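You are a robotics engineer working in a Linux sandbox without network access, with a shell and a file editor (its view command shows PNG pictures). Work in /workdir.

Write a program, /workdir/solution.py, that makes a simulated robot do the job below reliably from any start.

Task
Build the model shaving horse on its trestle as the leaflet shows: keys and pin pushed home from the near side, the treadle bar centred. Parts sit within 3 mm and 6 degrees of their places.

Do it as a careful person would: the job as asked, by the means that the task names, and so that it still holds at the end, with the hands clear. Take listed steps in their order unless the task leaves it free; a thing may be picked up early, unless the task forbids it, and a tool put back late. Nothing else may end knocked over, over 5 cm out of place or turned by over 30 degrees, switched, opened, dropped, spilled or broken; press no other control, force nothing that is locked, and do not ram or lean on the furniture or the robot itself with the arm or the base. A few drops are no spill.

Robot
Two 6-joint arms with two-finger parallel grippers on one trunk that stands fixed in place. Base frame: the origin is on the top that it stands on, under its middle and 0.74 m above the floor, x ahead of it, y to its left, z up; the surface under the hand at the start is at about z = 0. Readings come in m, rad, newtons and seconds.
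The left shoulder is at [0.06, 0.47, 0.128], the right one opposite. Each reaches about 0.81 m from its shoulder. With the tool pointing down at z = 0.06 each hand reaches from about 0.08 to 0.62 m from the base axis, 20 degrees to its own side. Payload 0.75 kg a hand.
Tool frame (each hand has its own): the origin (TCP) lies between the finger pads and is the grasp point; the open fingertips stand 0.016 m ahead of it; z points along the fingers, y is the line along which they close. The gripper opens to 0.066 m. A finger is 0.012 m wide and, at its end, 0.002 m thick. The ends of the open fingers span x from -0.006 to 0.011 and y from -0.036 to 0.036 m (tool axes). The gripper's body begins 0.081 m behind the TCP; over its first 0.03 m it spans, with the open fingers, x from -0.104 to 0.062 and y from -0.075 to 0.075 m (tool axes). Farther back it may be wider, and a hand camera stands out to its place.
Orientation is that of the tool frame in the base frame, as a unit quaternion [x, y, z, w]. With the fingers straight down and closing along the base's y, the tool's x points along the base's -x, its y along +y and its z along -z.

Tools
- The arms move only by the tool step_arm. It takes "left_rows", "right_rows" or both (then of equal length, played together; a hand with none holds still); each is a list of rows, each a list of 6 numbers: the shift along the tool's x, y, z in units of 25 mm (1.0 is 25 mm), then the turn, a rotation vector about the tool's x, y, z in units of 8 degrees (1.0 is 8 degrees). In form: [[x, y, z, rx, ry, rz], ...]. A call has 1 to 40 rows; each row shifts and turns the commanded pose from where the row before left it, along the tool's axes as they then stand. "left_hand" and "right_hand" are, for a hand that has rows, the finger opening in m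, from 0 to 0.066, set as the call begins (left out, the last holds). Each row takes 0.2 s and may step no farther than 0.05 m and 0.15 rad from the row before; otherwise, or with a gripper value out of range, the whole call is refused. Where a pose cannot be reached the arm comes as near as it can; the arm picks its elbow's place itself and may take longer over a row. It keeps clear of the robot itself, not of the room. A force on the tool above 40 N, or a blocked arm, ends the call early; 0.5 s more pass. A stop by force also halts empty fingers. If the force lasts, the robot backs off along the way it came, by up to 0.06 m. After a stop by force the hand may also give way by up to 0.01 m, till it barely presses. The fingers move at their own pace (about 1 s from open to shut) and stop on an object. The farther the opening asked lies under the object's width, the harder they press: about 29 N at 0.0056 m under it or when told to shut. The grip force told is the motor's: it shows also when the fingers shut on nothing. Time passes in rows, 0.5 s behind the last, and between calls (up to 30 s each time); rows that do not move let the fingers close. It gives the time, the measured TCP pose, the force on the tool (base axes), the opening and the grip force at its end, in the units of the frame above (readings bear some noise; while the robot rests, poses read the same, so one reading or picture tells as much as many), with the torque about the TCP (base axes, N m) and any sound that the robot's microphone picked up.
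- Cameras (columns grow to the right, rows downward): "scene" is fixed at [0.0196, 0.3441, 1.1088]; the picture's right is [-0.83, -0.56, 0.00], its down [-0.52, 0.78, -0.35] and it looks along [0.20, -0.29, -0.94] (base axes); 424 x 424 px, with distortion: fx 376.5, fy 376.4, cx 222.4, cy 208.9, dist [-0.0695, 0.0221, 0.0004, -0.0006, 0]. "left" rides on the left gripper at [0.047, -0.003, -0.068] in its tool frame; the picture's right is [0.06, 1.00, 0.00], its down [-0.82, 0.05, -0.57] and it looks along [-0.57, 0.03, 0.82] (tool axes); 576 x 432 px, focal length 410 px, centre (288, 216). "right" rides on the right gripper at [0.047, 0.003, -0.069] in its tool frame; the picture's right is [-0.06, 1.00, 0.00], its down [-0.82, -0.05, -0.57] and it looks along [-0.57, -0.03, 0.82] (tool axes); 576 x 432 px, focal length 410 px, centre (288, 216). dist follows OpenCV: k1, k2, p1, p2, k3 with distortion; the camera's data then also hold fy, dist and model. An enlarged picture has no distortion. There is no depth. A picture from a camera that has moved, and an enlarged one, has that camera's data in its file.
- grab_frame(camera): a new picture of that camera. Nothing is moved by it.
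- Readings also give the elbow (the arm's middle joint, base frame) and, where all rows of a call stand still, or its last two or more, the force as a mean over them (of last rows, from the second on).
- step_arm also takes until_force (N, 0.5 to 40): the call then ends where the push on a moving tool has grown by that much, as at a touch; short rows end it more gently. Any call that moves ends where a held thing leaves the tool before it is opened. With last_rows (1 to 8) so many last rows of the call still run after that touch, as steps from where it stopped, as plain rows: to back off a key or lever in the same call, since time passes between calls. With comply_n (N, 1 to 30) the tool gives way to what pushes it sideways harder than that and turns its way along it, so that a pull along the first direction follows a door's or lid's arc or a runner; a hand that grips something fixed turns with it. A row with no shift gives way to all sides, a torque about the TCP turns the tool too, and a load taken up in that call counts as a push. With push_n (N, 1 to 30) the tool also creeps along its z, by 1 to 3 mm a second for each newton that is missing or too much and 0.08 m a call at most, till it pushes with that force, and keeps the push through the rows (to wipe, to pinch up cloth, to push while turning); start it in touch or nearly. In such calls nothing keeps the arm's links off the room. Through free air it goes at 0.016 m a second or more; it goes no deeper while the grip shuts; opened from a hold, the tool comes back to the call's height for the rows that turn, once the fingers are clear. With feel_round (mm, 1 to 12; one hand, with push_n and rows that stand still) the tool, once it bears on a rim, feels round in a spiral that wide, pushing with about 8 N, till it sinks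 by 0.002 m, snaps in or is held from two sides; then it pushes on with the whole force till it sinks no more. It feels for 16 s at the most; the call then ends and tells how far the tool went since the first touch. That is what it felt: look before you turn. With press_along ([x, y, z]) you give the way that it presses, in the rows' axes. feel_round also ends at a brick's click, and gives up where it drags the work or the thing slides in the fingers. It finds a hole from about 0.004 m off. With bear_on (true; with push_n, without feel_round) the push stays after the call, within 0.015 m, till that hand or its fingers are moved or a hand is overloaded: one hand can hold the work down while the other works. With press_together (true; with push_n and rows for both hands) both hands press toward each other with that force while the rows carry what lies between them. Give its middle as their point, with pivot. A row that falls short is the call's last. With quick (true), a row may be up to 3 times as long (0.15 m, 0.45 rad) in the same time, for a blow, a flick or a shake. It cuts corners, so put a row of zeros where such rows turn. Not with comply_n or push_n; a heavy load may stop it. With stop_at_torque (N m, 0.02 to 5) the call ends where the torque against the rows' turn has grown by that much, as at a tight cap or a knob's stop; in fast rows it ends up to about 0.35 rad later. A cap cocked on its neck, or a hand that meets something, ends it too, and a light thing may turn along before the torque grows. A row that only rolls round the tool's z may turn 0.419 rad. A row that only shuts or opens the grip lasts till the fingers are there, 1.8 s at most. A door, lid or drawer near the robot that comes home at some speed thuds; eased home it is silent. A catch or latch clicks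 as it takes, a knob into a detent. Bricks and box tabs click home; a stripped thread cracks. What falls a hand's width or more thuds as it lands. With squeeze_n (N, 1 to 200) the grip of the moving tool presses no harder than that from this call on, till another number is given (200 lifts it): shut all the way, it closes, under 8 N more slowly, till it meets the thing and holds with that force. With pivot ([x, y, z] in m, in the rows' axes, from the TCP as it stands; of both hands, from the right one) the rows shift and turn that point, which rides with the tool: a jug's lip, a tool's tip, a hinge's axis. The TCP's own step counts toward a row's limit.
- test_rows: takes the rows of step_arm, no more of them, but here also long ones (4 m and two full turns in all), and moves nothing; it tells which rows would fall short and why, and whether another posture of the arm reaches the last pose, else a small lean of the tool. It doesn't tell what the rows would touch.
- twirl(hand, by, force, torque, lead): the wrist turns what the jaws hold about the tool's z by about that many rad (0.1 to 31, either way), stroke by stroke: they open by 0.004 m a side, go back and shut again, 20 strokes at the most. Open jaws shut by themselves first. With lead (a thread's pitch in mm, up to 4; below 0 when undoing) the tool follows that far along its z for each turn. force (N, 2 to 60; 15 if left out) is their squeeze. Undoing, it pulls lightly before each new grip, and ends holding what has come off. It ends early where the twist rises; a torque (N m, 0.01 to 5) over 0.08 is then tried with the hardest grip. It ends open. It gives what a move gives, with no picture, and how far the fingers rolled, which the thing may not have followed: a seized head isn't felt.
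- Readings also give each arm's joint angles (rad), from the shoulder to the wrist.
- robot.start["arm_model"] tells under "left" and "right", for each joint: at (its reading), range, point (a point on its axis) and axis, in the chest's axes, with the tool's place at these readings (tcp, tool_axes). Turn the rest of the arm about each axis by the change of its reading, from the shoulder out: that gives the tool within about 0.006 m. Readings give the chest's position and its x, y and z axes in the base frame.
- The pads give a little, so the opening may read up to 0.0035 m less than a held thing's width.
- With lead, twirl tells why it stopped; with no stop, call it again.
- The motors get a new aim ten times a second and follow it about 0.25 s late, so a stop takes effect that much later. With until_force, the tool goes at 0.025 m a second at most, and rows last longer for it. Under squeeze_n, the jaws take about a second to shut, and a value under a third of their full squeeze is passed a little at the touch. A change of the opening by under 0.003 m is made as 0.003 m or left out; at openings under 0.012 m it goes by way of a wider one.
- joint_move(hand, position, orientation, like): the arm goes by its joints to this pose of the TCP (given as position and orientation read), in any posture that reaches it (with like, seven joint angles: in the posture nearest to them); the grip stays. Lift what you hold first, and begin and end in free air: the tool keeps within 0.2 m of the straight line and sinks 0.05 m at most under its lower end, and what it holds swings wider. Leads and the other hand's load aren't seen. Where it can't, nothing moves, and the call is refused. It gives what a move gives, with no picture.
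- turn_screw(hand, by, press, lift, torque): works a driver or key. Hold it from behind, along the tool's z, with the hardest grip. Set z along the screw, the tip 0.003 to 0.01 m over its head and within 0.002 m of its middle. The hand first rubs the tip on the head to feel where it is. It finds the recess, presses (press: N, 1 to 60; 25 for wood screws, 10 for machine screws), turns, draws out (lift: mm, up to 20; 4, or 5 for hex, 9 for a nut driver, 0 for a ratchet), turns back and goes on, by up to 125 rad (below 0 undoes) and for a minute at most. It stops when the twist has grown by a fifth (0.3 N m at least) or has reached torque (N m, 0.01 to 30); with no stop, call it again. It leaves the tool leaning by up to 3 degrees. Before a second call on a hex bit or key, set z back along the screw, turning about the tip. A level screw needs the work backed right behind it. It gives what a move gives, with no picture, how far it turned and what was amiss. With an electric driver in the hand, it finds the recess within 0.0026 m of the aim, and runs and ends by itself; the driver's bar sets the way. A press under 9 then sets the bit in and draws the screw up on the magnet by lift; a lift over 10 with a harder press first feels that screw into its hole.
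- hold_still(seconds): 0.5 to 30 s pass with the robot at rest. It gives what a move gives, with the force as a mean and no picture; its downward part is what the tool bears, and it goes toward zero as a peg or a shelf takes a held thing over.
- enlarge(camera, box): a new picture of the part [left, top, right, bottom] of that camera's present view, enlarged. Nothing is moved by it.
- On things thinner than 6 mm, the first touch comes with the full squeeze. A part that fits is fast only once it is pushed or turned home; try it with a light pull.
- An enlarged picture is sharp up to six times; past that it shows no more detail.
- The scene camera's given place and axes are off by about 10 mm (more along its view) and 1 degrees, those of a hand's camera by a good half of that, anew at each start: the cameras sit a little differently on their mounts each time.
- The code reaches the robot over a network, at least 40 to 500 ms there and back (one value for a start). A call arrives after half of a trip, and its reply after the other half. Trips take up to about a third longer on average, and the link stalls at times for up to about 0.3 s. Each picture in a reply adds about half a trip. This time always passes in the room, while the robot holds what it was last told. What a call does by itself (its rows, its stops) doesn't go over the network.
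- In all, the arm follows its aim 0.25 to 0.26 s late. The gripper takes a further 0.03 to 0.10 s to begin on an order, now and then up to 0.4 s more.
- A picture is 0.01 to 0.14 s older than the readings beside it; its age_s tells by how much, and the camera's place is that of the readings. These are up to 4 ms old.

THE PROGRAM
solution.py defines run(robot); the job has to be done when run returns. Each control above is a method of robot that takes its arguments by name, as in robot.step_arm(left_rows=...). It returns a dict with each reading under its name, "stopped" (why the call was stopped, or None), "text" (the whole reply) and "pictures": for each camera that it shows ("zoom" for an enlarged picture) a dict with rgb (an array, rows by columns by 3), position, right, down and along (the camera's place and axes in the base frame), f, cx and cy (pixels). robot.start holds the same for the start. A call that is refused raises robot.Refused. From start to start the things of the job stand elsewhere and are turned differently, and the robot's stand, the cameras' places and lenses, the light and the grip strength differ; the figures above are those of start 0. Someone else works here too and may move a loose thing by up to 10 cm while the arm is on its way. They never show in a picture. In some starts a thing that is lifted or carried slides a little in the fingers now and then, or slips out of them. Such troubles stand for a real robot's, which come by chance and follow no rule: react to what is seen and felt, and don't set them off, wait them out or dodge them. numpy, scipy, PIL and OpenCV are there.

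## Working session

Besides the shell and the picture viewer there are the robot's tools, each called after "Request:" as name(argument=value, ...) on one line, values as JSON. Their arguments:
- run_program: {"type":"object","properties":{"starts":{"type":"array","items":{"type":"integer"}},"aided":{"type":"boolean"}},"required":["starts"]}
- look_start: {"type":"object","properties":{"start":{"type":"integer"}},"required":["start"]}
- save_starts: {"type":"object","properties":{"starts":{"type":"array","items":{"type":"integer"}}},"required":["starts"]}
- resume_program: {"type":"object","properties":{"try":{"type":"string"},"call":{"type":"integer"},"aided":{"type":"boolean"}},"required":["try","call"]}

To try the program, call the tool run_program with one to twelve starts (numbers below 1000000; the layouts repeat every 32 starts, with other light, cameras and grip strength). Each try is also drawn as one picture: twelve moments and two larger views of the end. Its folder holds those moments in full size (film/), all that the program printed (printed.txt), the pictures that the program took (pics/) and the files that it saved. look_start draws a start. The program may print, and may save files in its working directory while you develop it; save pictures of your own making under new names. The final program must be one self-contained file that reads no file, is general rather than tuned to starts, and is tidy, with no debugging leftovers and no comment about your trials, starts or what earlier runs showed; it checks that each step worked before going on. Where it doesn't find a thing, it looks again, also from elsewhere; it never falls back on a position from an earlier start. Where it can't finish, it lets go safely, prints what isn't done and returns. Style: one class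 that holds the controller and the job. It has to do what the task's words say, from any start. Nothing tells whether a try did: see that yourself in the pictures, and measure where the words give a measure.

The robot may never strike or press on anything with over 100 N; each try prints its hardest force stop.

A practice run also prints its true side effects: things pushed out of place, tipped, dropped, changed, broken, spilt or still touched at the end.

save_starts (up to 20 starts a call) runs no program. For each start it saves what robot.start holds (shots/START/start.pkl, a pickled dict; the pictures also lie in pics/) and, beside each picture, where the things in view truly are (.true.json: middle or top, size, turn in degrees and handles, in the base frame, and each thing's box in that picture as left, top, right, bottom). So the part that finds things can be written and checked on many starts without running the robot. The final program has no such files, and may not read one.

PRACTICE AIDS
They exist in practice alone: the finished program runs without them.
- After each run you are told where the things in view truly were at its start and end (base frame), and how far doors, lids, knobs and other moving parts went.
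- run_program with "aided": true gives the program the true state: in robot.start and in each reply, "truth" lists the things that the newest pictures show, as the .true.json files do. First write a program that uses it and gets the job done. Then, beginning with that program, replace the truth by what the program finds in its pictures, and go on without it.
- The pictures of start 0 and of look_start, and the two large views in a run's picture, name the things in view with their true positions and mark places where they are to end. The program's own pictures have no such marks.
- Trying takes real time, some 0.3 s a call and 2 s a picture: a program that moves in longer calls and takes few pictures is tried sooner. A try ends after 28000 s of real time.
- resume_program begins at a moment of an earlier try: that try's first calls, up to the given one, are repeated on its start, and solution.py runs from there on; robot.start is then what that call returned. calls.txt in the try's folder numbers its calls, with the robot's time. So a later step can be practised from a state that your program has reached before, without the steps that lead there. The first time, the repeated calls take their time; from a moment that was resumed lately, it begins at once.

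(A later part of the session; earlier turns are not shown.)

View /tmp/m.png

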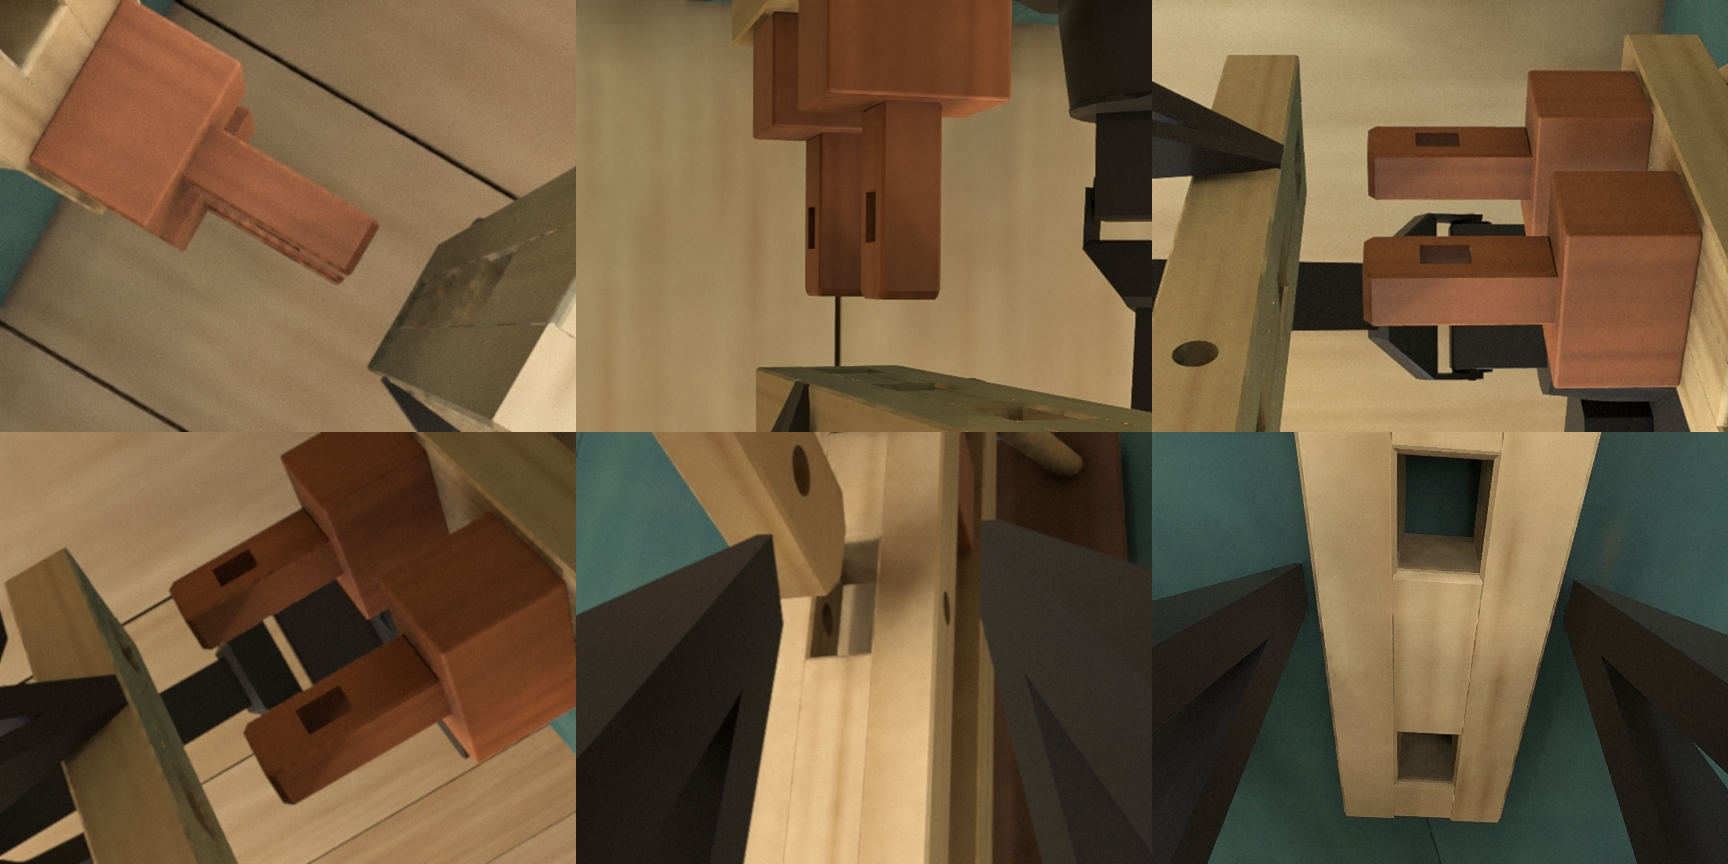

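```bash
cd /workdir && sed -n 1,24p src/a_geometry.py; cat src/g_survey.py; grep -n "fit(\|moved(\|visible_edges(" src/c_vision2.py src/d_arm.py
```

```text
"""Build the model shaving horse on its trestle.

Every part is found by matching its solid model to the hand cameras' pictures.
A held part and the place it goes to are measured in the same picture, so the
arms' own errors drop out before each fit is made.
"""
import functools
import itertools
from types import SimpleNamespace as Record

import cv2
import numpy as np
from numpy.linalg import inv as inverse
from scipy.linalg import block_diag
from scipy.optimize import least_squares
from scipy.spatial import ConvexHull
from scipy.spatial.distance import cdist
from scipy.spatial.transform import Rotation

MM = 0.001
DEG = np.pi / 180
X, Y, Z = np.eye(3)



    # ------------------------------------------------------------ getting to know the arms and the room

    def find_mount(self, arm, views):
        """Measure where a camera sits from the open fingers, which are all that stays put in its pictures."""
        view = changed(views[0], tone=np.mean([each.tone for each in views], 0), frame=arm.mount, blockers=[], balls=None)
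        model, loose = fingers(WIDE_OPEN), lens_freedom(view, 5 * MM, 0.6 * DEG)
        tool = best_fit([view], [body(model, np.eye(4), loose)], reach=16, tries=150).frames[0]
        arm.mount = inverse(tool) @ arm.mount

    def sight_trestle(self, view, frame, tries):
        """Measure where a view's camera is with regard to the trestle, which is near a pose; tells how well."""
        loose = lens_freedom(view, 10 * MM, 2.5 * DEG)
        result = best_fit([view], [body(TRESTLE.model, frame, loose)], reach=12, tries=tries)
        seen = inverse(result.frames[0]) @ view.frame
        noise = np.diag([0.7 * MM] * 3 + [0.2 * DEG] * 3) ** 2
        return Record(view=view, camera=seen, hits=result.hits.sum(), share=result.shares[0],
                      weights=np.linalg.cholesky(inverse(result.covariances[0] + noise)).T)

    def calibrate(self, sightings):
        """Fit both arms' small errors, and the trestle's place, to where the cameras were seen to be."""
        spreads = np.repeat([3 * MM, 1.5 * DEG, 1.5 * DEG, 1.5 * DEG, 3 * MM, 2 * DEG], 3)
        start = self.trestle.frame

        def misses(values):
            self.trestle.frame = nudged(start, np.array([*values[:2] * 0.05, 0, 0, 0, values[2] * 0.2]))
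            parts = [values]
            for arm, errors in zip(self.arms, values[3:].reshape(2, -1) * spreads):
                arm.chain = changed(arm.drawn, base=nudged(arm.drawn.base, errors[:6]), offsets=errors[6:12],
                                    flange=nudged(at(x=3.3), errors[12:]))
                own = [each for each in sightings if each.view.arm is arm]
                if own:
                    cameras = tool_at(arm.chain, np.array([each.view.joints for each in own])) @ arm.mount
                    twists = twist_between(cameras, self.trestle.frame @ np.array([each.camera for each in own]))
                    parts += [each.weights @ twist for each, twist in zip(own, twists)]
            return np.concatenate(parts)

        return misses(least_squares(misses, np.zeros(39), loss='soft_l1', f_scale=2, max_nfev=30).x)[39:]

    def find_walls(self, views):
        """Take the walls to stand where the table is last seen."""
        for view in views:
            ground = ground_points(view)
            on_table = ~grown(stuff_shares(view, view.arm.table)['table'] < 0.8, 4)
            ground = ground[grown(on_table, 4) & (np.linalg.norm(ground - view.frame[:3, 3], axis=2) < 0.65)]
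            if len(ground) > 1000:
                self.walls = np.maximum(self.walls, np.percentile(ground[:, :2], 99.9, axis=0))

    def solids(self, without=()):
        """The models and poses of the things that stand about or are held."""
        loads = [(arm.load, self.tool(arm) @ arm.grip) for arm in self.arms if arm.load]
        return ([(thing.kind.model, thing.frame) for thing in self.standing(without)]
                + [(thing.kind.model, frame) for thing, frame in loads if not any(thing is each for each in without)])

    def resting_poses(self, kind, point):
        """The ways in which a thing can rest at a point, on the table or on a holder that stands there."""
        height = 0.0
        for holder in self.standing():
            if kind.name in holder.kind.holds and np.all(np.abs(place(inverse(holder.frame), point)[:2])
                                                    < holder.kind.model.corners.max(0)[:2] + 10 * MM):
                height = holder.kind.floor
        return [shifted(rest, np.r_[point[:2], height]) for rest in kind.rests]

    def clearest(self, thing, views, frame, count):
        """The numbers of the views that show most of a thing at a pose."""
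        others = self.solids([thing])
        sizes = [len(visible_edges(view, thing.kind.model, frame, others).local) for view in views]
        return [k for k in np.argsort(sizes)[::-1][:count] if sizes[k] >= 0.4 * max(sizes)]

    def identify(self, thing, views, frame):
        """Fit a thing, and the poses of it that look alike, to some views."""
        model, others = thing.kind.model, self.solids([thing])
        views = [changed(view, freedoms=[lens_freedom(view, 1 * MM, 0.15 * DEG)]) for view in views]
        best = None
        for tilt, tries in ((2 * DEG, 3), (15 * DEG, 10)):
            for alike in thing.kind.alike:
                start = frame @ alike
                loose = resting_freedom(model, start, 3 * MM, 4 * DEG, 1 * MM + 0.5 * tilt * model.radius, tilt)
                result = best_fit(views, [body(model, start, loose)], others, 6, tries)
                if best is None or result.merit > best.merit * (1 + tilt):
                    best = result
            if best.shares[0] > 0.62 or model.radius > 0.07:
                break
        return best

    def signs(self, views, without=(), walls=None):
        limits = np.array([NEAR_RIGHT_CORNER, self.walls - 2 * MM if walls is None else walls])
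        return [evidence(view, self.solids(without), limits) for view in views]

    def find_leaflet(self, views):
        frame = cover_colour(views, self.signs(views, walls=(9, 9)), LEAFLET.model, self.random)
        frame = frame if frame[0, 1] > 0 else frame @ HALF_TURN
        loose = resting_freedom(LEAFLET.model, frame, 6 * MM, 1.5 * DEG)
        self.things[1].frame = best_fit(views, [body(LEAFLET.model, frame, loose)], self.solids(), tries=6).frames[0]

    def learn_arms(self, views, close_views):
        """Calibrate both arms against the trestle, which is known only roughly; tells whether that worked."""
        ways = [self.trestle.frame @ way for way in TRESTLE.alike]
        trials = [[self.sight_trestle(view, frame, 14) for view in close_views] for frame in ways]
        best = np.argmax([sum(each.hits * each.share ** 2 for each in trial) for trial in trials])
        self.trestle.frame, sightings = ways[best], trials[best]
        for tries in (10, 3, 0):
            sightings = [each for each in sightings if each.share > 0.7 and each.hits > 150]
            while sightings:
                misses = np.linalg.norm(self.calibrate(sightings).reshape(-1, 6), axis=1)
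                if misses.max() < 5:
                    break
                del sightings[misses.argmax()]
            if tries:
                sightings = [self.sight_trestle(self.placed(view), self.trestle.frame, tries) for view in views + close_views]
        return all(sum(each.view.arm is arm for each in sightings) >= 4 for arm in self.arms)

    def find(self, thing, views):
        """Search views for a thing whose place is not known; tells whether it was found."""
        kind, guesses = thing.kind, []
        signs = self.signs(views, [thing])
        if kind is LEVER:
            guesses += [(1.0, holder.frame @ at(x, 0, 8)) for holder in self.standing() if holder.kind is BLOCK for x in (-60, 60)]
        for view, sign in zip(views, signs):
            for point in patches_of(view, sign, kind) if view.frame[2, 2] < -0.85 else ():
                guesses += [best_outline(view, sign, kind.model, frame, kind.model.radius)
                            for frame in self.resting_poses(kind, point)]
        best, tried = 0.2, []
        for score, frame in sorted(guesses, key=lambda guess: -guess[0]):
            if score < 0.1 or len(tried) == 5 or any(gap_between(frame, other)[0] < 5 * MM for other in tried):
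                continue
            tried.append(frame)
            chosen = self.clearest(thing, views, frame, 3)
            result = self.identify(thing, [views[k] for k in chosen], frame)
            merit = result.shares[0] * agreement([(views[k], signs[k]) for k in chosen], kind.model, result.frames[0])
            if merit > best:
                best, thing.frame = merit, result.frames[0]
        return best > 0.2

    def survey(self, arm, places):
        """Views straight down on some places of the table."""
        return [self.look(arm) for x, y in places if self.watch(arm, np.array([x, y, 0]), 80 * DEG, 0.42)]

    def tour(self, scatter=0.0):
        """Views of the whole table."""
        views = []
        for arm in self.arms:
            places = np.multiply(SURVEY_PLACES, [1, -arm.side]) + self.random.normal(0, scatter, (len(SURVEY_PLACES), 2))
            views += self.survey(arm, places)
            self.park(arm)
        return views

    def explore(self):
        """Get to know the cameras, the arms, the room and the kit; tells whether the trestle was found."""
        for arm in self.arms:
            self.park(arm)
        for attempt in range(3):
            views = self.tour(0.03 * attempt)
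            for arm in self.arms:
                own = [view for view in views if view.arm is arm]
                self.find_mount(arm, own)
                arm.table = table_colour(own)
            views = [self.placed(view) for view in views]
            self.trestle.frame = cover_colour(views, self.signs(views, [self.trestle]), TRESTLE.model, self.random)
            close_views = []
            for arm in self.arms:
                for dip, distance, swing, roll, aside in TRESTLE_VIEWS:
                    point = place(self.trestle.frame, TRESTLE.model.middle) - arm.side * aside * Y
                    if self.watch(arm, point, dip * DEG, distance, [swing * DEG], roll * DEG):
                        close_views.append(self.look(arm))
                self.park(arm)
            if self.learn_arms(views, close_views):
                views = [self.placed(view) for view in views + close_views]
                self.find_walls(views)
                self.find_leaflet(views)
                for thing in self.things[2:]:
                    self.find(thing, views)
                self.unexplored = []
                return True
        return False

    def find_trestle(self):
        """Measure anew where the trestle stands, with all that is on it; tells whether it was recognised."""
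        before, riders = self.trestle.frame, [thing for thing in self.things if thing.state in ('built', 'started')]
        views = []
        for arm in self.arms:
            self.park(self.other(arm))
            if not arm.load and self.watch(arm, place(before, TRESTLE.model.middle), 60 * DEG, 0.42):
                views.append(changed(self.look(arm), freedoms=[self.arm_freedom(arm, 0.6)]))
        for attempt in range(2 * bool(views)):
            start = cover_colour(views, self.signs(views, riders), TRESTLE.model, self.random) if attempt else before
            start = start if start[:3, 0] @ before[:3, 0] > 0 else start @ HALF_TURN
            loose = resting_freedom(TRESTLE.model, start, 10 * MM, 3 * DEG)
            bodies = [body(thing.kind.model, start @ inverse(before) @ thing.frame, loose) for thing in self.built]
            result = best_fit(views, bodies, self.solids(riders), 14, 15, 0.68)
            if result.share > 0.58:
                for thing in riders:
                    thing.frame = result.frames[0] @ inverse(before) @ thing.frame
                return True
        return False

    def nearest_arm(self, point):
        return self.arms[int(point[1] < 0)]

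    def search(self, thing):
        """Look for a thing round where it was, and then all over the table; tells whether it was found."""
        last, thing.frame, thing.state = thing.frame, None, 'loose'
        if last is not None:
            arm = self.nearest_arm(last[:3, 3])
            self.park(self.other(arm))
            if self.find(thing, self.survey(arm, last[:2, 3] + [[0, 0.04], [0, -0.04]])):
                return True
            self.park(arm)
        return any(self.find(thing, self.tour(scatter)) for scatter in (0.03, 0.06))

    def inspect(self, thing):
        """Measure a loose part from close by and see which way round it is; tells whether it is still there."""
        kind = thing.kind
        middle = place(thing.frame, kind.model.middle)
        arm = self.nearest_arm(middle)
        self.park(self.other(arm))
        if not self.watch(arm, middle, 65 * DEG, 0.2 + kind.model.radius, subject=thing):
            return True
        view = self.look(arm, middle, 1.3 * kind.model.radius + 20 * MM)
        results = sorted((self.locate(thing, view, thing.frame @ alike) for alike in kind.alike), key=lambda each: -each.merit)
        if not results[0].there:
            return False
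        thing.frame = results[0].frames[0]
        if kind.mark and (kind is not KEY or results[1].merit > 0.7 * results[0].merit):
            self.read_mark(arm, thing)
        return True

    def read_mark(self, arm, thing):
        """See which way round a part is: a key by its taper, a tenon by the side on which its hole is countersunk."""
        kind, mark = thing.kind, at(*thing.kind.mark[0])
        point, axis = (thing.frame @ mark)[:3, 3], thing.frame[:3, :3] @ kind.mark[1]
        swing = np.arctan2(axis[1], axis[0]) - self.heading(arm, point)
        if not self.watch(arm, point, (30 if abs(axis[2]) < 0.7 else 70) * DEG, 0.19, [swing, swing + np.pi], subject=thing):
            return
        view, frames = self.look(arm, point, 30 * MM), thing.frame @ np.array(kind.alike)
        results = [best_fit([view], [body(kind.model, frame, freedom(point, 3 * MM, 1.5 * DEG))], self.solids([thing]), 24, 6)
                   for frame in frames]
        best = np.argmax([result.merit for result in results])
        if kind is not KEY:
            facing = int(place(inverse(frames[0]), view.frame[:3, 3])[1] > 0)
            face = results[best].frames[0] @ mark @ at(y=-7 if best == facing else 7)
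            best = facing if mouth_excess(view, face) > 1.7 * MM else 1 - facing
        thing.frame = frames[best]
```

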